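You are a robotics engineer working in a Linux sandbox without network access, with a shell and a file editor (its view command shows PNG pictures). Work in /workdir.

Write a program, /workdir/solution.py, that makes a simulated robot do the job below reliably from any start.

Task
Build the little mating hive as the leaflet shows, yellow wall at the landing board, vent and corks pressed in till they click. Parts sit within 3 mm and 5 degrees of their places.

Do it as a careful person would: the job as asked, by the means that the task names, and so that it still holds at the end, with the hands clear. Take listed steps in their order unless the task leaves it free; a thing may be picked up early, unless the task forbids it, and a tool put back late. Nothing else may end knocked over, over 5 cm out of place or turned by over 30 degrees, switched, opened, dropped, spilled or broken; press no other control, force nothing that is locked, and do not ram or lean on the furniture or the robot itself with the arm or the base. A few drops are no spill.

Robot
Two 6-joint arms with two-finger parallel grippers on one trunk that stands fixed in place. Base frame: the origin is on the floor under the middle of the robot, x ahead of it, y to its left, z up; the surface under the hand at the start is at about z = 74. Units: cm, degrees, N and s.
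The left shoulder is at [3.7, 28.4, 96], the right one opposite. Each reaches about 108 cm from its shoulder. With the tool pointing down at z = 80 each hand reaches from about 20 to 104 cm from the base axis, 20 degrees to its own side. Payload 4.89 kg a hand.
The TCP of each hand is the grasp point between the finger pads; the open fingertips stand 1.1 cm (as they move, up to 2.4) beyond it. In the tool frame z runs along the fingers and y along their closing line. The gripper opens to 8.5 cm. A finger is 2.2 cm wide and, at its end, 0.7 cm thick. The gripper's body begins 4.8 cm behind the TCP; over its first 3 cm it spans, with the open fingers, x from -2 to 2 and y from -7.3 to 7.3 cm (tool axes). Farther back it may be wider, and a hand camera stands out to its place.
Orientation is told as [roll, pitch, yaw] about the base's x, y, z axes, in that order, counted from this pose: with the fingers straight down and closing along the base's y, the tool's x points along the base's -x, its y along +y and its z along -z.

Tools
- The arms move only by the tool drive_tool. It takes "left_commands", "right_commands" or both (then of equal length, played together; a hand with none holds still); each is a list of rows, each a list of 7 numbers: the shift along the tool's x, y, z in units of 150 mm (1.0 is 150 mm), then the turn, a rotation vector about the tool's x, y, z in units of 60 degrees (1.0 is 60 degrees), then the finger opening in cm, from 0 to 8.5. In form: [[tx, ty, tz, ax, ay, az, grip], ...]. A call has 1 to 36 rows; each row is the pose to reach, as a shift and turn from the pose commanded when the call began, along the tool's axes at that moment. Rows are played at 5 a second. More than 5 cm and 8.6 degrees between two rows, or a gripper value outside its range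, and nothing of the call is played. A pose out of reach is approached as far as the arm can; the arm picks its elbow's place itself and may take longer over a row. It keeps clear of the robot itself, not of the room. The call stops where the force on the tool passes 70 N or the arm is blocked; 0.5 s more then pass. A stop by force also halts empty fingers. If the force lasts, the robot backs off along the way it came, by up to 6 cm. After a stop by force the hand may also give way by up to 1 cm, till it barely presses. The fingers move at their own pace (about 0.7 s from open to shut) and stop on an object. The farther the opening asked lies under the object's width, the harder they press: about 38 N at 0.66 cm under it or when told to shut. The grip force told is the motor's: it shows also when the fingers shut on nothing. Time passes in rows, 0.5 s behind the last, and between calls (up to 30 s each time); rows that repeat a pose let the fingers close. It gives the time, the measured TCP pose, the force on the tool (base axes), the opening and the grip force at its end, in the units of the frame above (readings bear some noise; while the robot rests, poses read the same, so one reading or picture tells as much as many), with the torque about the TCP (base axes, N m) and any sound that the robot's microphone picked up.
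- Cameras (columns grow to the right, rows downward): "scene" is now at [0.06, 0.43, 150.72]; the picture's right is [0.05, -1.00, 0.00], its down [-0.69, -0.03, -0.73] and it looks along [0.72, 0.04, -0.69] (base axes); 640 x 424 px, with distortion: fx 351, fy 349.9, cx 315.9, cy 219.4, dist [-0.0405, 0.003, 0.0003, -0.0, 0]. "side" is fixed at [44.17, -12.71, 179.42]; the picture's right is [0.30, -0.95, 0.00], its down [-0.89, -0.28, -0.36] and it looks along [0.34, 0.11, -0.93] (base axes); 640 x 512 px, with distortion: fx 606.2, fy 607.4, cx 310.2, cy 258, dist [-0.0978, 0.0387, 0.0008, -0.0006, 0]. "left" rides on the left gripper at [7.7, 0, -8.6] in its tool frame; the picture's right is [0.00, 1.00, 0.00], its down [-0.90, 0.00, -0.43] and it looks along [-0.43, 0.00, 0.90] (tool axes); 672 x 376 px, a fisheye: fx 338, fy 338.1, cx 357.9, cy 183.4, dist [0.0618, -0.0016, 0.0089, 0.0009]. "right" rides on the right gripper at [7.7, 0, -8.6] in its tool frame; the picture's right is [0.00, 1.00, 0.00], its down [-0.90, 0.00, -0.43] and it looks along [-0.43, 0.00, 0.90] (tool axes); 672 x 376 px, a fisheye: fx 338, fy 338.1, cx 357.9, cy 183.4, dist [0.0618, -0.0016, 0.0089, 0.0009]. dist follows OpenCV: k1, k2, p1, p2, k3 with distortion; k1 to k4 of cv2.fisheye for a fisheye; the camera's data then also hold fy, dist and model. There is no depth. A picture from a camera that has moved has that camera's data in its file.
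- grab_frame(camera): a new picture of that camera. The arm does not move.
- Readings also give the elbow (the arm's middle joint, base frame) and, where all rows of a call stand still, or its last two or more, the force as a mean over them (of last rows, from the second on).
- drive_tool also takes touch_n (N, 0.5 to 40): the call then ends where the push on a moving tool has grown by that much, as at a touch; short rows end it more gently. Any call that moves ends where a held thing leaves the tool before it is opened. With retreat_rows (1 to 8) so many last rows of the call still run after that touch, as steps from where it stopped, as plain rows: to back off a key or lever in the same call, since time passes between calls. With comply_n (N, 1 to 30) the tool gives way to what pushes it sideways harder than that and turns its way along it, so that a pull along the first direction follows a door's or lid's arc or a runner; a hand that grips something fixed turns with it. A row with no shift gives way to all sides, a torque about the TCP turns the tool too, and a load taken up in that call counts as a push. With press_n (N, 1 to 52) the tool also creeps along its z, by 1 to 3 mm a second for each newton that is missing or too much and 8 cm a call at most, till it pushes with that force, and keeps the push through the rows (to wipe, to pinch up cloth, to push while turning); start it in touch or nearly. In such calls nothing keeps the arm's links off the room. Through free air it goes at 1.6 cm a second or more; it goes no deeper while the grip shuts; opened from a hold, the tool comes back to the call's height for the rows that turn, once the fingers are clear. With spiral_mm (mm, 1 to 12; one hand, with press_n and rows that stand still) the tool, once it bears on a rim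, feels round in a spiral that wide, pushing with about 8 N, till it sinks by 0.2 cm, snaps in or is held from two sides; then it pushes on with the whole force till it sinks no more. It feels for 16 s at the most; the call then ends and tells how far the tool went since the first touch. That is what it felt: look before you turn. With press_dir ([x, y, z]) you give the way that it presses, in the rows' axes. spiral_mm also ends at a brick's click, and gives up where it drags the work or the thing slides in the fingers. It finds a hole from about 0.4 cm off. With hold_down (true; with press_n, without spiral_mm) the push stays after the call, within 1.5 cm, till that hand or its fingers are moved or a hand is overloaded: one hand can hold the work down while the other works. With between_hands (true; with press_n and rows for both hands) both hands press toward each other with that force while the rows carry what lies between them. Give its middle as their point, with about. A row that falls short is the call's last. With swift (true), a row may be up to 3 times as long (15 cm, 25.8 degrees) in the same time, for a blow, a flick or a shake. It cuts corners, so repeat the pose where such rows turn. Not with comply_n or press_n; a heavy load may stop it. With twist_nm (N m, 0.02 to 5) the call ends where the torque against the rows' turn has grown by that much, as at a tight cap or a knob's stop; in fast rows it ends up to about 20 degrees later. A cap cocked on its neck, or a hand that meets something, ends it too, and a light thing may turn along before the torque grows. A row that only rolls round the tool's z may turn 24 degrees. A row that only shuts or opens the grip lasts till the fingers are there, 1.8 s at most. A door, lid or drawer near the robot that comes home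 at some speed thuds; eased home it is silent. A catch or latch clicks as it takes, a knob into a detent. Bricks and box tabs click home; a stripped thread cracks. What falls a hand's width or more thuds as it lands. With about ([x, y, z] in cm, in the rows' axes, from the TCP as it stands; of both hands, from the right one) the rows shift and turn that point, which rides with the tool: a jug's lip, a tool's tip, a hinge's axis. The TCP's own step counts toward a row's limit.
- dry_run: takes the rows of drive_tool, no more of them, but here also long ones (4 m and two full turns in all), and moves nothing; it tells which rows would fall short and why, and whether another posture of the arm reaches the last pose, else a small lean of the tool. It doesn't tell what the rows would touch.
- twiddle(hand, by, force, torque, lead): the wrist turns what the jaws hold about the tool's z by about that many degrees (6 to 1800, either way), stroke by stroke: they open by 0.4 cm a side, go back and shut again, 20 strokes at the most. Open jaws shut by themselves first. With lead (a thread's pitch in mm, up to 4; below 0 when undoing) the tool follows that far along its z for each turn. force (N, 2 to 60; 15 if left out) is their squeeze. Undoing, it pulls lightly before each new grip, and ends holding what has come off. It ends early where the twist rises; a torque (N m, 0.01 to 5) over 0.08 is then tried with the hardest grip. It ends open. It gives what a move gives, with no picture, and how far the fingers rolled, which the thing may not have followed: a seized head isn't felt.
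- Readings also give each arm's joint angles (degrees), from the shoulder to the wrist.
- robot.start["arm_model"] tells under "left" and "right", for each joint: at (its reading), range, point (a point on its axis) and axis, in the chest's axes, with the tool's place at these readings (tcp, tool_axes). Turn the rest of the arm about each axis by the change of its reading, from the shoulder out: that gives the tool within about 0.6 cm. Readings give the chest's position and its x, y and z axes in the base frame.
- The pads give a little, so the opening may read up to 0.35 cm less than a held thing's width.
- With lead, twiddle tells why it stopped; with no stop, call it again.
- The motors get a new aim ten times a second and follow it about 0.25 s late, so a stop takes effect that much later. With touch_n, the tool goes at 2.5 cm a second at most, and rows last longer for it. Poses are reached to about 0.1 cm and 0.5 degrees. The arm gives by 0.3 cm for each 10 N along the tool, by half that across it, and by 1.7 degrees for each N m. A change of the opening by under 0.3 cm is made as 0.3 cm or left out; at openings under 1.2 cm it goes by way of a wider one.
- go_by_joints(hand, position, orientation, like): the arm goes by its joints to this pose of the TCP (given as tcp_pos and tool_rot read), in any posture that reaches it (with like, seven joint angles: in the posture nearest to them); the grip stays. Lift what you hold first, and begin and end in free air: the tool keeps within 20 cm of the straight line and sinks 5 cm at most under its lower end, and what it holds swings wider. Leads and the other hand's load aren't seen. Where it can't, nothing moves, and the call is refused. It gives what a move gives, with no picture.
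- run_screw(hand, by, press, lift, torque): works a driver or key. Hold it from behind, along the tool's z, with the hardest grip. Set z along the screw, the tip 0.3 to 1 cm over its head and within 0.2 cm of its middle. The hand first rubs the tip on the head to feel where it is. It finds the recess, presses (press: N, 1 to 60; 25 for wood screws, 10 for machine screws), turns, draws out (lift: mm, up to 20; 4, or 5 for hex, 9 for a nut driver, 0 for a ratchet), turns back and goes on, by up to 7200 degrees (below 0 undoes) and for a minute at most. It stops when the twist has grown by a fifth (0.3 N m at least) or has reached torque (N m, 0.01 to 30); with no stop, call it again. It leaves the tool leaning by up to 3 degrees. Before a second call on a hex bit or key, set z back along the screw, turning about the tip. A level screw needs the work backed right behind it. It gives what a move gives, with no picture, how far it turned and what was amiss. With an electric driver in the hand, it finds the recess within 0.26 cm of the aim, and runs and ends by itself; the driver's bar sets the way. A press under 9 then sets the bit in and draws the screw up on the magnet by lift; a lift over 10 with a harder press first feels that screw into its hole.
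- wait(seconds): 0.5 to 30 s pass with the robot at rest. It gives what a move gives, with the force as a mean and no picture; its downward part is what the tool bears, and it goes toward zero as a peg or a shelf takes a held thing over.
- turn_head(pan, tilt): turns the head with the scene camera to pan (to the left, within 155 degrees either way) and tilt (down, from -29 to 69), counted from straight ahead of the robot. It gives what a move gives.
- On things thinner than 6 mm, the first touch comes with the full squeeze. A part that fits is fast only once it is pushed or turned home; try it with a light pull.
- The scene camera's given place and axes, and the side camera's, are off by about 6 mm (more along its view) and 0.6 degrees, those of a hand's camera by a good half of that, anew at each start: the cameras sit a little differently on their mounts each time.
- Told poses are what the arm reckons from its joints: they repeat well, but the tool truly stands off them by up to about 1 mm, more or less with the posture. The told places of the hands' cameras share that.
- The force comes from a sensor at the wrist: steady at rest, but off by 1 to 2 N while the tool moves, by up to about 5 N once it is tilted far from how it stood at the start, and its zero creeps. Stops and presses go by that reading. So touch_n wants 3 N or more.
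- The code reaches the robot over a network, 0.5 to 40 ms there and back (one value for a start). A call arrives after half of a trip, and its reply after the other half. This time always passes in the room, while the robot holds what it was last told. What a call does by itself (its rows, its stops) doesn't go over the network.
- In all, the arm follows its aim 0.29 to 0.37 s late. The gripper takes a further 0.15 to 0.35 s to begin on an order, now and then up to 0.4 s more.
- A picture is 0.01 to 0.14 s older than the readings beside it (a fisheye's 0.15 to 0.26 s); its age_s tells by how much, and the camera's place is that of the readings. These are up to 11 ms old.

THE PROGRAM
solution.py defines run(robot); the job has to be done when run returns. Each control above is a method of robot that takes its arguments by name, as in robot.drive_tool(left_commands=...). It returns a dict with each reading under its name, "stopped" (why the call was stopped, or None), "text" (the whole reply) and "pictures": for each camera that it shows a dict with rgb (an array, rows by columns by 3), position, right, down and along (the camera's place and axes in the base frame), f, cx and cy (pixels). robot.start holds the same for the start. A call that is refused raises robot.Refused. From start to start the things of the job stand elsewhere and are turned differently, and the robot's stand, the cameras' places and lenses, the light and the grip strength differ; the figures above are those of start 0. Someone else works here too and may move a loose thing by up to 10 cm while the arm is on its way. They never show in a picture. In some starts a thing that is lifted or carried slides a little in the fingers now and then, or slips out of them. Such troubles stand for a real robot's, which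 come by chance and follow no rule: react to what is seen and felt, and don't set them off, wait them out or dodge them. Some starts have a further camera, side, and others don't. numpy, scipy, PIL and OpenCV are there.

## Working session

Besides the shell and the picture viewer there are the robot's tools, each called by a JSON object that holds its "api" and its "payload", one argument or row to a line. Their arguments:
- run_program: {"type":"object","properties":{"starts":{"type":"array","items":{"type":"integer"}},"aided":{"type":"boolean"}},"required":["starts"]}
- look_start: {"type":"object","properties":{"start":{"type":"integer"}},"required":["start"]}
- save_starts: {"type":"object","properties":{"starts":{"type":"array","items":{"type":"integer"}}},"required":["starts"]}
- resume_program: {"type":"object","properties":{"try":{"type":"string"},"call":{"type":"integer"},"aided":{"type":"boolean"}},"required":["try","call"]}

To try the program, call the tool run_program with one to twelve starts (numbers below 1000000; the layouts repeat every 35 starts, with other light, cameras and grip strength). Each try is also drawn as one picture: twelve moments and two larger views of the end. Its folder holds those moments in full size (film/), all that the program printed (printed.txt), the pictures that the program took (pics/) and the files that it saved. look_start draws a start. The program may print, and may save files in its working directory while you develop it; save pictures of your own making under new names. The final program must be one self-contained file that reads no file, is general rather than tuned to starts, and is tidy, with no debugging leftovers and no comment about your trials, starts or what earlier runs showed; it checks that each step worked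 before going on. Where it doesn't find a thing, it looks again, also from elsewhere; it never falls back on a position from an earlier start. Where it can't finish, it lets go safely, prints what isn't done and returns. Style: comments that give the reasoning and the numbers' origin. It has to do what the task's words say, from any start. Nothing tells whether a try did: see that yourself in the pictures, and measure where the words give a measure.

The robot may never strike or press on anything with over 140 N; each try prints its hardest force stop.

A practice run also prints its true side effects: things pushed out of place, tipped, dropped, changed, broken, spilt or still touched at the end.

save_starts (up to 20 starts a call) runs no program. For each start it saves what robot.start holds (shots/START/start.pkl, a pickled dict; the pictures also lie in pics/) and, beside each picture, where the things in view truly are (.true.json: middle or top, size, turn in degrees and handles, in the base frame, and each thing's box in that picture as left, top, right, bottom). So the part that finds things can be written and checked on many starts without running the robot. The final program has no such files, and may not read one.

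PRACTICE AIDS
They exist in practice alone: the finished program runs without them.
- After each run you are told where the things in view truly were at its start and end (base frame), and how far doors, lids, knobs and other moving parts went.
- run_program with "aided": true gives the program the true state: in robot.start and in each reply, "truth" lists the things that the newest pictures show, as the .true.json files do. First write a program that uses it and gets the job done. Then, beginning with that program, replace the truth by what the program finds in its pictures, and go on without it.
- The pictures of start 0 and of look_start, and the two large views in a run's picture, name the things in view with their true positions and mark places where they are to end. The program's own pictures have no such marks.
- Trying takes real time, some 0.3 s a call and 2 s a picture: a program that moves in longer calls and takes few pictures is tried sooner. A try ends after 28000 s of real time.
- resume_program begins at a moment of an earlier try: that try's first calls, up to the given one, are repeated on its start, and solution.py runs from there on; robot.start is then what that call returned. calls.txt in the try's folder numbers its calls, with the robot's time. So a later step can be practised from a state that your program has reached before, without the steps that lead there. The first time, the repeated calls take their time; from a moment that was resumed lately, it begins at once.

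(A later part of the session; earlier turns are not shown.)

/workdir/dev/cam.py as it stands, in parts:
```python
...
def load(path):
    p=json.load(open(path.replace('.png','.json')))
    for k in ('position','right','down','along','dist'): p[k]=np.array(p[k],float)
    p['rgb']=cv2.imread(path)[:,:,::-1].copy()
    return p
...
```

```bash
cd /workdir; ls -la . dev tmp runs shots/0 shots/0/pics; cat dev/cam.py dev/mot0.py
```

```text
.:
total 40
drwxr-xr-x  8 agent agent 4096 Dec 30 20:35 .
drwxr-xr-x 22 root  root  4096 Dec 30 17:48 ..
drwxr-xr-x  2 agent agent 4096 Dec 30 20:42 dev
drwxr-xr-x  2 agent agent 4096 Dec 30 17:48 pics
drwxr-xr-x  8 agent agent 4096 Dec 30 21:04 runs
drwxr-xr-x 37 agent agent 4096 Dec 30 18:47 shots
-rw-r--r--  1 agent agent 3633 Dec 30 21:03 solution.py
drwxr-xr-x  3 agent agent 4096 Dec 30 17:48 start0
drwxr-xr-x  2 agent agent 4096 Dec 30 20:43 tmp

dev:
total 36
drwxr-xr-x 2 agent agent 4096 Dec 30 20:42 .
drwxr-xr-x 8 agent agent 4096 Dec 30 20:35 ..
-rw-r--r-- 1 agent agent 1924 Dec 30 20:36 ba.py
-rw-r--r-- 1 agent agent 1842 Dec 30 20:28 cam.py
-rw-r--r-- 1 agent agent 6686 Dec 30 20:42 dimfit.py
-rw-r--r-- 1 agent agent  794 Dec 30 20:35 mont.py
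-rw-r--r-- 1 agent agent 2516 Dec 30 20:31 mot0.py
-rw-r--r-- 1 agent agent 1383 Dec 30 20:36 rect.py

runs:
total 32
drwxr-xr-x 8 agent agent 4096 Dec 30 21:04 .
drwxr-xr-x 8 agent agent 4096 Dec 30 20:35 ..
drwxr-xr-x 3 agent agent 4096 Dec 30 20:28 003_start7
drwxr-xr-x 4 agent agent 4096 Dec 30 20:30 004_start0
drwxr-xr-x 4 agent agent 4096 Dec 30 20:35 005_start1
drwxr-xr-x 4 agent agent 4096 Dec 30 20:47 006_start1
drwxr-xr-x 4 agent agent 4096 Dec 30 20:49 007_start1
drwxr-xr-x 4 agent agent 4096 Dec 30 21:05 008_start1

shots/0:
total 3256
drwxr-xr-x  3 agent agent    4096 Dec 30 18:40 .
drwxr-xr-x 37 agent agent    4096 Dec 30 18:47 ..
drwxr-xr-x  2 agent agent    4096 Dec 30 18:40 pics
-rw-r--r--  1 agent agent 3318659 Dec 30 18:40 start.pkl

shots/0/pics:
total 1664
drwxr-xr-x 2 agent agent   4096 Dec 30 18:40 .
drwxr-xr-x 3 agent agent   4096 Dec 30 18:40 ..
-rw-r--r-- 1 agent agent    262 Jan  1  1970 000_left.json
-rw-r--r-- 1 agent agent 323025 Jan  1  1970 000_left.png
-rw-r--r-- 1 agent agent   2632 Jan  1  1970 000_left.true.json
-rw-r--r-- 1 agent agent    270 Jan  1  1970 000_right.json
-rw-r--r-- 1 agent agent 415065 Jan  1  1970 000_right.png
-rw-r--r-- 1 agent agent   2642 Jan  1  1970 000_right.true.json
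-rw-r--r-- 1 agent agent    268 Jan  1  1970 000_scene.json
-rw-r--r-- 1 agent agent 369525 Jan  1  1970 000_scene.png
-rw-r--r-- 1 agent agent   2643 Jan  1  1970 000_scene.true.json
-rw-r--r-- 1 agent agent    274 Jan  1  1970 000_side.json
-rw-r--r-- 1 agent agent 545666 Jan  1  1970 000_side.png
-rw-r--r-- 1 agent agent   2642 Jan  1  1970 000_side.true.json

tmp:
total 14296
drwxr-xr-x 2 agent agent    4096 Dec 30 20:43 .
drwxr-xr-x 8 agent agent    4096 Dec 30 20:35 ..
-rw-r--r-- 1 agent agent 1890533 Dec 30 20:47 a.png
-rw-r--r-- 1 agent agent 5919326 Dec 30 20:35 b.png
-rw-r--r-- 1 agent agent     293 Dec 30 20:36 cal1.pkl
-rw-r--r-- 1 agent agent    1026 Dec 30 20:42 f1.py
-rw-r--r-- 1 agent agent    3647 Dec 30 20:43 f2.py
-rw-r--r-- 1 agent agent 1489329 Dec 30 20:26 leaf.png
-rw-r--r-- 1 agent agent 5309899 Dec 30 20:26 sc0.png
import numpy as np, cv2, json
def load(path):
    p=json.load(open(path.replace('.png','.json')))
    for k in ('position','right','down','along','dist'): p[k]=np.array(p[k],float)
    p['rgb']=cv2.imread(path)[:,:,::-1].copy()
    return p
def Rc(p):
    R=np.stack([p['right'],p['down'],p['along']],1)
    u,_,v=np.linalg.svd(R); return u@v
def proj(p,X):
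    X=np.atleast_2d(np.array(X,float)); c=(X-p['position'])@Rc(p)
    d=p['dist']
    if p['model']=='fisheye':
        r=np.hypot(c[:,0],c[:,1]); th=np.arctan2(r,c[:,2]); t2=th*th
        td=th*(1+t2*(d[0]+t2*(d[1]+t2*(d[2]+t2*d[3])))); s=td/np.maximum(r,1e-9)
        x,y=c[:,0]*s,c[:,1]*s
    else:
        a,b=c[:,0]/c[:,2],c[:,1]/c[:,2]; r2=a*a+b*b; k=1+r2*(d[0]+r2*(d[1]+r2*d[4]))
        x=a*k+2*d[2]*a*b+d[3]*(r2+2*a*a); y=b*k+d[2]*(r2+2*b*b)+2*d[3]*a*b
    return np.stack([x*p['f']+p['cx'],y*p['fy']+p['cy']],1)
def ray(p,uv):
    uv=np.atleast_2d(np.array(uv,float)); d=p['dist']
    x=(uv[:,0]-p['cx'])/p['f']; y=(uv[:,1]-p['cy'])/p['fy']
    if p['model']=='fisheye':
        td=np.hypot(x,y); th=td.copy()
        for _ in range(12):
            t2=th*th; th=td/(1+t2*(d[0]+t2*(d[1]+t2*(d[2]+t2*d[3]))))
        s=np.sin(th)/np.maximum(td,1e-9); c=np.stack([x*s,y*s,np.cos(th)],1)
    else:
        a,b=x.copy(),y.copy()
        for _ in range(12):
            r2=a*a+b*b;k=1+r2*(d[0]+r2*(d[1]+r2*d[4]))
            a,b=(x-2*d[2]*a*b-d[3]*(r2+2*a*a))/k,(y-d[2]*(r2+2*b*b)-2*d[3]*a*b)/k
        c=np.stack([a,b,np.ones_like(a)],1); c/=np.linalg.norm(c,axis=1)[:,None]
    return c@Rc(p).T
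def onz(p,uv,z):
    r=ray(p,uv); return p['position']+r*((z-p['position'][2])/r[:,2])[:,None]
def tri(ps,uvs):
    A=np.zeros((3,3));b=np.zeros(3)
    for p,uv in zip(ps,uvs):
        r=ray(p,uv)[0];M=np.eye(3)-np.outer(r,r);A+=M;b+=M@p['position']
    return np.linalg.solve(A,b)
import numpy as np, time, pickle
from scipy.spatial.transform import Rotation as Rot
R0=np.diag([-1.,1,-1])
def rpy(r,p,y): return Rot.from_euler('xyz',[r,p,y],degrees=True).as_matrix()@R0
def ypose(yaw,tilt=0,roll=0):
    return Rot.from_euler('xyz',[roll,-tilt,yaw],degrees=True).as_matrix()@R0
class Arm:
    def __init__(s,robot,side):
        s.robot=robot; s.side=side; s.take(robot.start); s.grip=min(8.5,robot.start[side+'_finger_gap'])
    def take(s,r):
        s.r=r; s.p=np.array(r[s.side+'_tcp_pos'],float); s.R=rpy(*r[s.side+'_tool_rot'])
    def rows(s,p,R,grip,step=4.5,dstep=8.0):
        d=s.R.T@(np.array(p,float)-s.p); w=Rot.from_matrix(s.R.T@R).as_rotvec(degrees=True)
        n=int(max(1,np.ceil(np.linalg.norm(d)/step),np.ceil(np.linalg.norm(w)/dstep)))
        return [[*(d*k/n/15),*(w*k/n/60),grip] for k in range(1,n+1)]
    def go(s,p,R=None,grip=None,step=4.5,hold=1,**kw):
        if R is None: R=s.R
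        if grip is not None: s.grip=grip
        rows=s.rows(p,R,s.grip,step); rows+=rows[-1:]*hold
        r=s.robot.drive_tool(**{s.side+'_commands':[[float(v) for v in x] for x in rows[:36]]},**kw); s.take(r)
        e=np.linalg.norm(s.p-p)
        if e>0.3 or r['stopped']: print('go',s.side,np.round(p,2),'got',s.p,r['stopped'])
        return r
    def cam(s,c,R):
        return s.go(np.array(c,float)-R@np.array([7.7,0,-8.6]),R)
    def look(s,target,dist,yaw,tilt):
        R=ypose(yaw,tilt); al=R@np.array([-.43,0,.903])
        r=s.cam(np.array(target,float)-dist*al,R); return r
def stretch(side,p,R):
    sg=1 if side=='left' else -1
    z=R[:,2]; w=np.array(p,float)-24.2*z-np.array([6,42*sg,96.])
    D=np.hypot(w[0],w[1]); a=np.arctan2(w[1],w[0])+sg*np.arcsin(12.7/D)
    u=np.array([np.cos(a),np.sin(a),0]); n=np.array([-u[1],u[0],0])
    f=np.cross(z,n); f/=np.linalg.norm(f)
    w5=w-10*f
    return np.hypot(w5@u,w5[2])
def goyaw(A,p,yaw,tilt,zsafe=None):
    y0,t0=getattr(A,'yt',(0,0))
    n=int(abs(yaw-y0)//80)+1; p0=A.p.copy()
    for k in range(1,n+1):
        A.go(p0+(np.array(p)-p0)*k/n,ypose(y0+(yaw-y0)*k/n,t0+(tilt-t0)*k/n),hold=1 if k<n else 4)
    A.yt=(yaw,tilt)
def view(A,target,dist,yaw,tilt,zmin=91,dry=False):
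    R=ypose(yaw,tilt); al=R@np.array([-.30,0,.954])
    p=np.array(target,float)-dist*al-R@np.array([7.7,0,-8.6])
    s=stretch(A.side,p,R)
    print(A.side,target,dist,yaw,tilt,p.round(1),round(s,1),'SKIP' if s>81 or p[2]<zmin else '')
    if s>81 or p[2]<zmin or dry: return
    goyaw(A,p,yaw,tilt); A.robot.grab_frame(camera=A.side)
```

```bash
cd /workdir; cat dev/dimfit.py; cat dev/ba.py; cat dev/rect.py; cat dev/mont.py
```

```text
"""dev only: fit dimensions of box models to survey pictures"""
import sys; sys.path.insert(0,'dev')
from rect import *
from scipy.spatial.transform import Rotation as Rot
from scipy.ndimage import map_coordinates
def B(x0,x1,y0,y1,z0,z1): return [[min(x0,x1),min(y0,y1),z0],[max(x0,x1),max(y0,y1),z1]]
def inside(bx,P): return ((P[:,None]>bx[None,:,0])&(P[:,None]<bx[None,:,1])).all(2).any(1)
def topo(bx,step=.2):
    o=[]
    for i,b in enumerate(bx):
        for a in range(3):
            u,v=(a+1)%3,(a+2)%3; n=max(1,int((b[1,a]-b[0,a])/step))
            for su in(0,1):
                for sv in(0,1):
                    for k in range(n): o.append((i,a,su,sv,(k+.5)/n))
    o=np.array(o); P,T,N1,N2=pts(bx,o); e=.06
    keep=~inside(bx,P+e*(N1-N2))&~inside(bx,P+e*(N2-N1))&~inside(bx,P+e*(N1+N2))
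    ln=(bx[o[:,0].astype(int),1]-bx[o[:,0].astype(int),0])[np.arange(len(o)),o[:,1].astype(int)]
    keep&=(np.minimum(o[:,4],1-o[:,4])*ln>.12)
    return o[keep]
def pts(bx,o):
    i,a,su,sv=o[:,:4].astype(int).T; f=o[:,4]; u,v=(a+1)%3,(a+2)%3; k=np.arange(len(o)); P=np.zeros((len(o),3)); I=np.eye(3)
    P[k,a]=bx[i,0,a]*(1-f)+bx[i,1,a]*f; P[k,u]=bx[i,su,u]; P[k,v]=bx[i,sv,v]
    return P,I[a],I[u]*(2*su-1)[:,None],I[v]*(2*sv-1)[:,None]
def ringpts(rs,n=48):
    if not len(rs): return [np.zeros((0,3))]*4
    a=np.arange(n)*2*np.pi/n; r=np.stack([np.cos(a),np.sin(a),0*a],1); t=np.stack([-r[:,1],r[:,0],0*a],1); o=[]
    for x,y,z,rad,sr,sz in rs: o.append((np.array([x,y,z])+rad*r,t,sr*r,np.tile([0,0,sz*1.],(n,1))))
    return [np.concatenate(k) for k in zip(*o)]
def hidden(bx,C,P):
    d=P-C; d=np.where(abs(d)<1e-9,1e-9,d); t0=(bx[None,:,0]-C)/d[:,None]; t1=(bx[None,:,1]-C)/d[:,None]
    lo=np.minimum(t0,t1).max(2); hi=np.maximum(t0,t1).min(2)
    return ((lo<hi)&(lo<1)&(hi>0)).any(1)
def pose(x,y,z,yaw,r=0,p=0):
    T=np.eye(4); T[:3,:3]=Rot.from_euler('xyz',[r,p,yaw],degrees=True).as_matrix(); T[:3,3]=x,y,z; return T
def ap(T,P): return P@T[:3,:3].T+T[:3,3]
def fingermask(p):
    m=np.zeros((376,672),np.uint8)
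    cv2.fillPoly(m,[np.array([(20,376),(60,310),(165,262),(195,222),(240,222),(262,255),(262,376)]),np.array([(455,376),(455,255),(470,222),(520,222),(550,262),(672,300),(672,376)])],1)
    return m
def prep(p):
    p['f32']=cv2.GaussianBlur(p['rgb'].astype(np.float32),(0,0),.6); p['mask']=fingermask(p); return p
def measure(p,uv,n,R):
    s=np.arange(-R-1,R+1.01,.5); t=np.stack([-n[:,1],n[:,0]],1); acc=0
    for k in(-1,0,1):
        g=(uv[:,None]+s[None,:,None]*n[:,None]+k*t[:,None]).astype(np.float32)
        acc=acc+cv2.remap(p['f32'],g[...,0],g[...,1],cv2.INTER_CUBIC)/3
    d=acc[:,2:]-acc[:,:-2]; m=np.sqrt((d**2).mean(2)); s=s[1:-1]
    pk=(m[:,1:-1]>m[:,:-2])&(m[:,1:-1]>=m[:,2:]); sc=np.where(pk,m[:,1:-1]*np.exp(-.5*(s[1:-1]/(R*.7))**2),0)
    j=sc.argmax(1)+1; k=np.arange(len(j)); a,b,c=m[k,j-1],m[k,j],m[k,j+1]
    off=s[j]+.25*(a-c)/np.minimum(a-2*b+c,-1e-6)
    return off,np.where(sc.max(1)>0,b,0),np.sign(d[k,j].sum(1))
def fit(views,model,par,free,Rs=(5,4,3,2,2,1.5),others=(),show=None,sig=.3,zoom=1.4,silonly=False):
    """model(par)->list of (boxes,rings,T)"""
    par=dict(par); par.setdefault('bev',.03); par.setdefault('bleed',0.); p0=dict(par)
    for side in('left','right'):
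        for k in range(6): par.setdefault(f'{side}{k}',0.); p0.setdefault(f'{side}{k}',0.)
    for R in Rs:
        ms=model(par); tp=[topo(np.array(m[0],float)) if len(m[0]) else None for m in ms]
        def geo(par):
            o=[]
            for (bx,rs,T),t in zip(model(par),tp):
                g=ringpts(rs)
                if t is not None: g=[np.concatenate(k) for k in zip(pts(np.array(bx,float),t),g)]
                o.append([ap(T,g[0])]+[x@T[:3,:3].T for x in g[1:]])
            return [np.concatenate(k) for k in zip(*o)]
        P,T,N1,N2=geo(par); obs=[]
        cams=lambda par:[adj(v,np.array([par[f"{v['side']}{k}"] for k in range(6)])) for v in views]
        for v,q in zip(views,cams(par)):
            C=q['position']; d=C-P; d/=np.linalg.norm(d,axis=1)[:,None]; a,b=(d*N1).sum(1),(d*N2).sum(1)
            uv=proj(q,P); ok=(np.maximum(a,b)>.1)&(uv[:,0]>8)&(uv[:,0]<664)&(uv[:,1]>8)&(uv[:,1]<368)&(abs((d*T).sum(1))<.93)&(P[:,2]>74.05)
            if silonly: ok&=np.minimum(a,b)<0
            i=np.nonzero(ok)[0]; i=i[v['mask'][uv[i,1].astype(int),uv[i,0].astype(int)]==0]
            for bx,rs,Tm in list(ms)+list(others):
                if len(bx): Ti=np.linalg.inv(Tm); i=i[~hidden(np.array(bx,float),ap(Ti,C),ap(Ti,P[i]+.07*(N1[i]+N2[i])))]
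            t=proj(q,P[i]+.05*T[i])-uv[i]; t/=np.linalg.norm(t,axis=1)[:,None]; n=np.stack([t[:,1],-t[:,0]],1)
            m=np.cross(d[i],T[i]); m/=np.linalg.norm(m,axis=1)[:,None]; c1,c2=(m*N1[i]).sum(1),(m*N2[i]).sum(1); sil=np.minimum(a,b)[i]<0
            # bevel shift
            sh=np.where(sil[:,None],np.where((abs(c1)<abs(c2))[:,None],-N1[i],-N2[i]),-.5*(N1[i]+N2[i]))
            u0=proj(q,P[i]+par['bev']*sh)
            if len(i)==0: obs.append(None); continue
            off,st,sg=measure(v,u0,n,R)
            obs.append((i,n,u0+off[:,None]*n,np.clip(st/15,0,1)*(st>3)*np.where(sil,1,.5),sg,sh))
        def res(par):
            P=geo(par)[0]
            return np.concatenate([((proj(q,P[o[0]]+par['bev']*o[5])-o[2])*o[1]).sum(1)-par['bleed']*o[4] for q,o in zip(cams(par),obs) if o])
        w0=np.concatenate([o[3] for o in obs if o]); r=res(par)
        J=np.stack([(res({**par,k:par[k]+1e-3})-r)/1e-3 for k in free],1); dx=np.zeros(len(free)); e=np.array([par[k]-p0[k] for k in free])
        for _ in range(6):
            rr=r+J@dx; w=w0/(1+(rr/(R*.3))**2); H=(J*w[:,None]).T@J+np.eye(len(free))/sig**2
            dx=-np.linalg.solve(H,(J*w[:,None]).T@r+e/sig**2)
        for k,d in zip(free,dx): par[k]+=d
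    sd=np.sqrt(np.diag(np.linalg.inv(H)))*2
    print('n',len(r),'med',np.median(abs(rr[w0>0])).round(2),' '.join(f'{k}={par[k]:.2f}({s*100:.0f})' for k,s in zip(free,sd)))
    if show:
        ims=[];P=geo(par)[0]
        for j in show:
            v,o,q=views[j],obs[j],cams(par)[j]; uv=proj(q,P[o[0]]); x0,y0=np.maximum(uv.min(0)-12,0).astype(int); x1,y1=(uv.max(0)+12).astype(int)
            im=v['rgb'][y0:y1,x0:x1,::-1]; z=min(780/im.shape[1],520/im.shape[0]); im=cv2.resize(im,None,fx=z,fy=z,interpolation=cv2.INTER_CUBIC)
            for u in uv: cv2.circle(im,tuple(np.round(((u-[x0,y0]+.5)*z-.5)*8).astype(int)),6,(0,0,255),-1,cv2.LINE_AA,3)
            ims.append(im)
        mont(ims,'tmp/a.png',2,1,True)
    return par
def V(*ns,**kw):
    o=[]
    for n in ns:
        p=prep(L(n,**kw)); p['side']=glob.glob(f"runs/{kw.get('run','005_start1')}/pics/{n:03d}_*.png")[0].split('_')[-1][:-4]; o.append(p)
    return o
import sys,glob,pickle; sys.path.insert(0,'dev')
from cam import *
from scipy.optimize import least_squares
from scipy.spatial.transform import Rotation as Rot
def adj(p,c):
    q=dict(p); R=Rc(p); q['position']=p['position']+R@c[:3]; R2=R@Rot.from_rotvec(np.radians(c[3:6])).as_matrix()
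    q['right'],q['down'],q['along']=R2.T; return q
def calib(fs,verbose=True):
    P=[load(f) for f in fs]
    sift=cv2.SIFT_create(contrastThreshold=0.02); F=[]
    for p in P:
        g=cv2.cvtColor(p['rgb'],cv2.COLOR_RGB2GRAY); k,d=sift.detectAndCompute(g,None)
        F.append((np.array([x.pt for x in k])-0.25,d))
    M=[]; bf=cv2.BFMatcher()
    for i in range(len(P)):
        for j in range(i+1,len(P)):
            m=[a for a,b in bf.knnMatch(F[i][1],F[j][1],k=2) if a.distance<.7*b.distance]
            if len(m)<8: continue
            a=F[i][0][[x.queryIdx for x in m]]; b=F[j][0][[x.trainIdx for x in m]]
            k=np.linalg.norm(a-b,axis=1)>3
            if k.sum()<6: continue
            M.append((i,j,ray(P[i],a[k])@Rc(P[i]),ray(P[j],b[k])@Rc(P[j])))
    def res(c):
        Q=[adj(p,c) for p in P]; Rs=[Rc(q) for q in Q]; o=[]
        for i,j,a,b in M:
            ra=a@Rs[i].T; rb=b@Rs[j].T; t=Q[j]['position']-Q[i]['position']; t/=np.linalg.norm(t)
            na=np.cross(t,ra); nb=np.cross(t,rb)
            o.append(338*np.sum(na*rb,1)/np.sqrt((na**2).sum(1)+(nb**2).sum(1)+1e-6))
        return np.concatenate(o)
    s=least_squares(res,np.zeros(6),loss='cauchy',f_scale=2); s=least_squares(res,s.x,loss='cauchy',f_scale=.4)
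    r=res(s.x); 
    if verbose: print(len(r),np.median(abs(res(np.zeros(6)))),np.median(abs(r)),(abs(r)<1).mean(),s.x.round(3))
    return s.x
if __name__=='__main__':
    C={}
    for side in('left','right'):
        fs=sorted(glob.glob(f'runs/005_start1/pics/*{side}.png'))
        C[side]=calib(fs); calib(fs[::2]); calib(fs[1::2])
    pickle.dump(C,open('tmp/cal1.pkl','wb'))
import sys,pickle; sys.path.insert(0,'dev')
from cam import *; from ba import adj; from mont import mont
C=pickle.load(open('tmp/cal1.pkl','rb'))
import glob
def L(n,run='005_start1',C=C):
    f=glob.glob(f'runs/{run}/pics/{n:03d}_*.png')[0]; return adj(load(f),C[f.split('_')[-1][:-4]])
def rect(p,o,ex,ey,xr,yr,ppc=30,grid=1):
    xs=np.arange(xr[0],xr[1],1/ppc); ys=np.arange(yr[1],yr[0],-1/ppc)
    X,Y=np.meshgrid(xs,ys); W=np.array(o)+X[...,None]*np.array(ex)+Y[...,None]*np.array(ey)
    uv=proj(p,W.reshape(-1,3)).reshape(*X.shape,2).astype(np.float32)
    im=cv2.remap(p['rgb'][:,:,::-1].copy(),uv[...,0],uv[...,1],cv2.INTER_CUBIC)
    ov=im.copy()
    for x in np.arange(np.ceil(xr[0]),xr[1],grid):
        u=int(round((x-xr[0])*ppc)); cv2.line(ov,(u,0),(u,im.shape[0]),(255,255,0),1)
    for y in np.arange(np.ceil(yr[0]),yr[1],grid):
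        v=int(round((yr[1]-y)*ppc)); cv2.line(ov,(0,v),(im.shape[1],v),(255,255,0),1)
    im=cv2.addWeighted(im,.75,ov,.25,0)
    for x in np.arange(np.ceil(xr[0]),xr[1],grid): cv2.putText(im,f'{x:g}',(int((x-xr[0])*ppc)-6,12),0,.38,(0,255,0),1)
    for y in np.arange(np.ceil(yr[0]),yr[1],grid): cv2.putText(im,f'{y:g}',(0,int((yr[1]-y)*ppc)+4),0,.38,(0,255,0),1)
    return im
def frame(x,y,yaw):
    a=np.radians(yaw); return np.array([x,y,74.]),np.array([np.cos(a),np.sin(a),0]),np.array([-np.sin(a),np.cos(a),0]),np.array([0,0,1.])
import sys,cv2,numpy as np
def mont(fs,out='tmp/a.png',cols=2,sc=1.4,flip=True):
    ims=[]
    for f in fs:
        i=cv2.imread(f) if isinstance(f,str) else f
        if flip: i=i[::-1,::-1]
        i=cv2.resize(np.ascontiguousarray(i),None,fx=sc,fy=sc,interpolation=cv2.INTER_CUBIC if sc>1 else cv2.INTER_AREA)
        if isinstance(f,str): cv2.putText(i,f.split('/')[-1],(5,16),0,.5,(0,255,255),1)
        ims.append(i)
    H=max(i.shape[0] for i in ims);W=max(i.shape[1] for i in ims)
    ims=[np.pad(i,((0,H-i.shape[0]),(0,W-i.shape[1]),(0,0))) for i in ims]
    while len(ims)%cols: ims.append(ims[0]*0)
    cv2.imwrite(out,np.vstack([np.hstack(ims[i:i+cols]) for i in range(0,len(ims),cols)]))
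if __name__=='__main__': mont(sys.argv[4:],sys.argv[1],int(sys.argv[2]),float(sys.argv[3]))
```

```bash
cd /workdir; python3 dev/mont.py tmp/b.png 2 1.4 runs/005_start1/pics/00{4,8}_*.png runs/005_start1/pics/0{12,16}_*.png; ls runs/005_start1/pics/*.png | head -60 | xargs -n1 basename | tr '\n' ' '; cat shots/0/pics/000_scene.true.json; python3 -c "
import pickle;s=pickle.load(open('shots/0/start.pkl','rb'));print(s.keys());print(s['arm_model'])"
```

```text
000_left.png 000_right.png 000_scene.png 000_side.png 004_left.png 006_left.png 008_left.png 011_left.png 013_left.png 018_left.png 021_left.png 023_left.png 026_left.png 029_left.png 032_left.png 039_left.png 043_left.png 045_left.png 048_left.png 050_left.png 053_left.png 056_left.png 060_left.png 063_left.png 066_left.png 070_left.png 075_left.png 079_left.png 082_left.png 085_left.png 087_left.png 091_right.png 093_right.png 096_right.png 098_right.png 100_right.png 104_right.png 106_right.png 110_right.png 112_right.png 117_right.png 119_right.png 123_right.png 125_right.png 129_right.png 132_right.png 135_right.png 138_right.png 140_right.png 145_right.png 150_right.png 152_right.png 155_right.png 158_right.png 161_right.png {"time_s": 0.0, "things": [{"name": "hive floor", "centre": [87.2, 4.1, 80.9], "size": [23.2, 16.6, 13.8], "yaw": -96.0, "tilt": 0, "foot_top_z": [74.0, 87.8], "box": [276, 153, 357, 221]}, {"name": "yellow front wall", "centre": [84.2, -15.3, 79.3], "size": [19.7, 1.8, 9.6], "yaw": 180.0, "tilt": 0, "foot_top_z": [74.5, 84.1], "box": [372, 170, 387, 234]}, {"name": "white long wall", "centre": [84.2, -11.1, 79.3], "size": [19.7, 1.0, 9.6], "yaw": -180.0, "tilt": 0, "foot_top_z": [74.5, 84.1], "box": [361, 169, 370, 234]}, {"name": "end wall", "centre": [77.8, -19.9, 79.3], "size": [1.0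, 10.1, 9.6], "yaw": -90.0, "tilt": 0, "foot_top_z": [74.5, 84.1], "box": [390, 193, 402, 238]}, {"name": "end wall", "centre": [90.6, -19.9, 79.3], "size": [1.0, 10.1, 9.6], "yaw": -90.0, "tilt": 0, "foot_top_z": [74.5, 84.1], "box": [387, 167, 397, 210]}, {"name": "comb frame", "centre": [87.0, -26.8, 80.0], "size": [1.7, 12.4, 8.4], "yaw": -90.0, "tilt": 0, "foot_top_z": [75.8, 84.2], "box": [408, 173, 423, 207]}, {"name": "comb frame", "centre": [87.0, -30.4, 80.0], "size": [1.7, 12.4, 8.4], "yaw": -90.0, "tilt": 0, "foot_top_z": [75.8, 84.2], "box": [421, 173, 436, 200]}, {"name": "comb frame", "centre": [87.0, -34.0, 80.0], "size": [1.7, 12.4, 8.4], "yaw": -90.0, "tilt": 0, "foot_top_z": [75.8, 84.2], "box": [432, 174, 447, 201]}, {"name": "comb frame", "centre": [87.0, -37.6, 80.0], "size": [1.7, 12.4, 8.4], "yaw": -90.0, "tilt": 0, "foot_top_z": [75.8, 84.2], "box": [443, 179, 459, 201]}, {"name": "queen excluder", "centre": [75.8, -32.2, 79.4], "size": [0.6, 12.4, 9.5], "yaw": 0.0, "tilt": 0, "foot_top_z": [74.7, 84.2], "box": [418, 208, 464, 233]}, {"name": "feeder tub", "centre": [65.3, -38.0, 78.7], "size": [4.8, 8.8, 9.4], "yaw": -82.0, "tilt": 0, "foot_top_z": [74.0, 83.4], "box": [448, 228, 486, 274]}, {"name": "entrance gate", "centre": [65.2, -9.0, 77.2], "size": [5.4, 0.4, 5.6], "yaw": -90.0, "tilt": 0, "foot_top_z": [74.4, 80.0], "box": [350, 242, 371, 255]}, {"name": "crown board", "centre": [81.4, 25.9, 75.1], "size": [22.0, 12.4, 2.2], "yaw": -3.0, "tilt": 0, "foot_top_z": [74.0, 76.2], "box": [221, 190, 273, 240]}, {"name": "hive roof", "centre": [80.3, 43.2, 76.9], "size": [24.9, 15.3, 5.8], "yaw": -2.0, "tilt": 0, "foot_top_z": [74.0, 79.8], "box": [152, 180, 228, 244]}, {"name": "vent insert", "centre": [63.1, 17.8, 75.0], "size": [4.0, 4.0, 2.0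], "yaw": 139.0, "tilt": 0, "foot_top_z": [74.0, 76.0], "box": [257, 251, 271, 263]}, {"name": "cork stopper", "centre": [62.1, 30.5, 75.0], "size": [3.0, 3.0, 2.0], "yaw": -61.0, "tilt": 0, "foot_top_z": [74.0, 76.0], "box": [213, 251, 224, 262]}]}dict_keys(['stopped', 'text', 'time_s', 'left_tcp_pos', 'left_tool_rot', 'left_contact_force', 'left_wrist_torque', 'left_finger_gap', 'left_grasp_force', 'left_joint angles', 'left_elbow', 'right_tcp_pos', 'right_tool_rot', 'right_contact_force', 'right_wrist_torque', 'right_finger_gap', 'right_grasp_force', 'right_joint angles', 'right_elbow', 'chest position', 'chest axes', 'head pan, tilt', 'pictures', 'arm_model'])
{'left': {'at': [9.8, 0.35, 0.0, 96.24, 96.58, 90.01, 9.75], 'range': [[-170.0, 170.0], [-95.0, 112.0], [0.0, 0.0], [2.0, 164.0], [-66.0, 273.0], [-170.0, 170.0], [-175.0, 175.0]], 'point': [[6.0, 42.0, 0.0], [3.65, 28.4, 0.0], [3.65, 28.4, 0.0], [6.13, 41.27, 42.5], [44.51, 34.64, 38.0], [42.35, 22.12, 38.0], [52.2, 20.42, 28.0]], 'axis': [[0.0, 0.0, -1.0], [0.1702, 0.9854, 0.0], [0.0, 0.0, 0.0], [0.1702, 0.9854, 0.0], [-0.1702, -0.9854, 0.0], [0.9854, -0.1702, -0.0002], [0.0002, -0.0002, 1.0]], 'slides': [False, False, False, False, False, False, False], 'tcp': [52.2, 20.43, 13.79], 'tool_axes': [[-1.0, 0.0009, 0.0002], [0.0009, 1.0, 0.0002], [-0.0002, 0.0002, -1.0]]}, 'right': {'at': [-1.03, 8.97, 0.0, 92.81, 101.78, 89.99, -1.02], 'range': [[-170.0, 170.0], [-95.0, 112.0], [0.0, 0.0], [2.0, 164.0], [-66.0, 273.0], [-170.0, 170.0], [-175.0, 175.0]], 'point': [[6.0, -42.0, 0.0], [6.25, -28.2, 0.0], [6.25, -28.2, 0.0], [12.64, -41.42, 41.98], [51.0, -42.11, 33.98], [51.23, -29.41, 33.98], [61.23, -29.59, 23.98]], 'axis': [[0.0, 0.0, 1.0], [0.0181, 0.9998, 0.0], [0.0, 0.0, 0.0], [0.0181, 0.9998, 0.0], [-0.0181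, -0.9998, 0.0], [-0.9998, 0.0181, 0.0], [0.0, 0.0001, -1.0]], 'slides': [False, False, False, False, False, False, False], 'tcp': [61.23, -29.59, 9.77], 'tool_axes': [[-1.0, 0.0002, 0.0], [0.0002, 1.0, 0.0001], [0.0, 0.0001, -1.0]]}}[ WARN:0@0.029] global loadsave.cpp:275 findDecoder imread_('runs/005_start1/pics/012_*.png'): can't open/read file: check file path/integrity
Traceback (most recent call last):
  File "/workdir/dev/mont.py", line 14, in <module>
    if __name__=='__main__': mont(sys.argv[4:],sys.argv[1],int(sys.argv[2]),float(sys.argv[3]))
                             ~~~~^^^^^^^^^^^^^^^^^^^^^^^^^^^^^^^^^^^^^^^^^^^^^^^^^^^^^^^^^^^^^^
  File "/workdir/dev/mont.py", line 6, in mont
    if flip: i=i[::-1,::-1]
               ~^^^^^^^^^^^
TypeError: 'NoneType' object is not subscriptable
```

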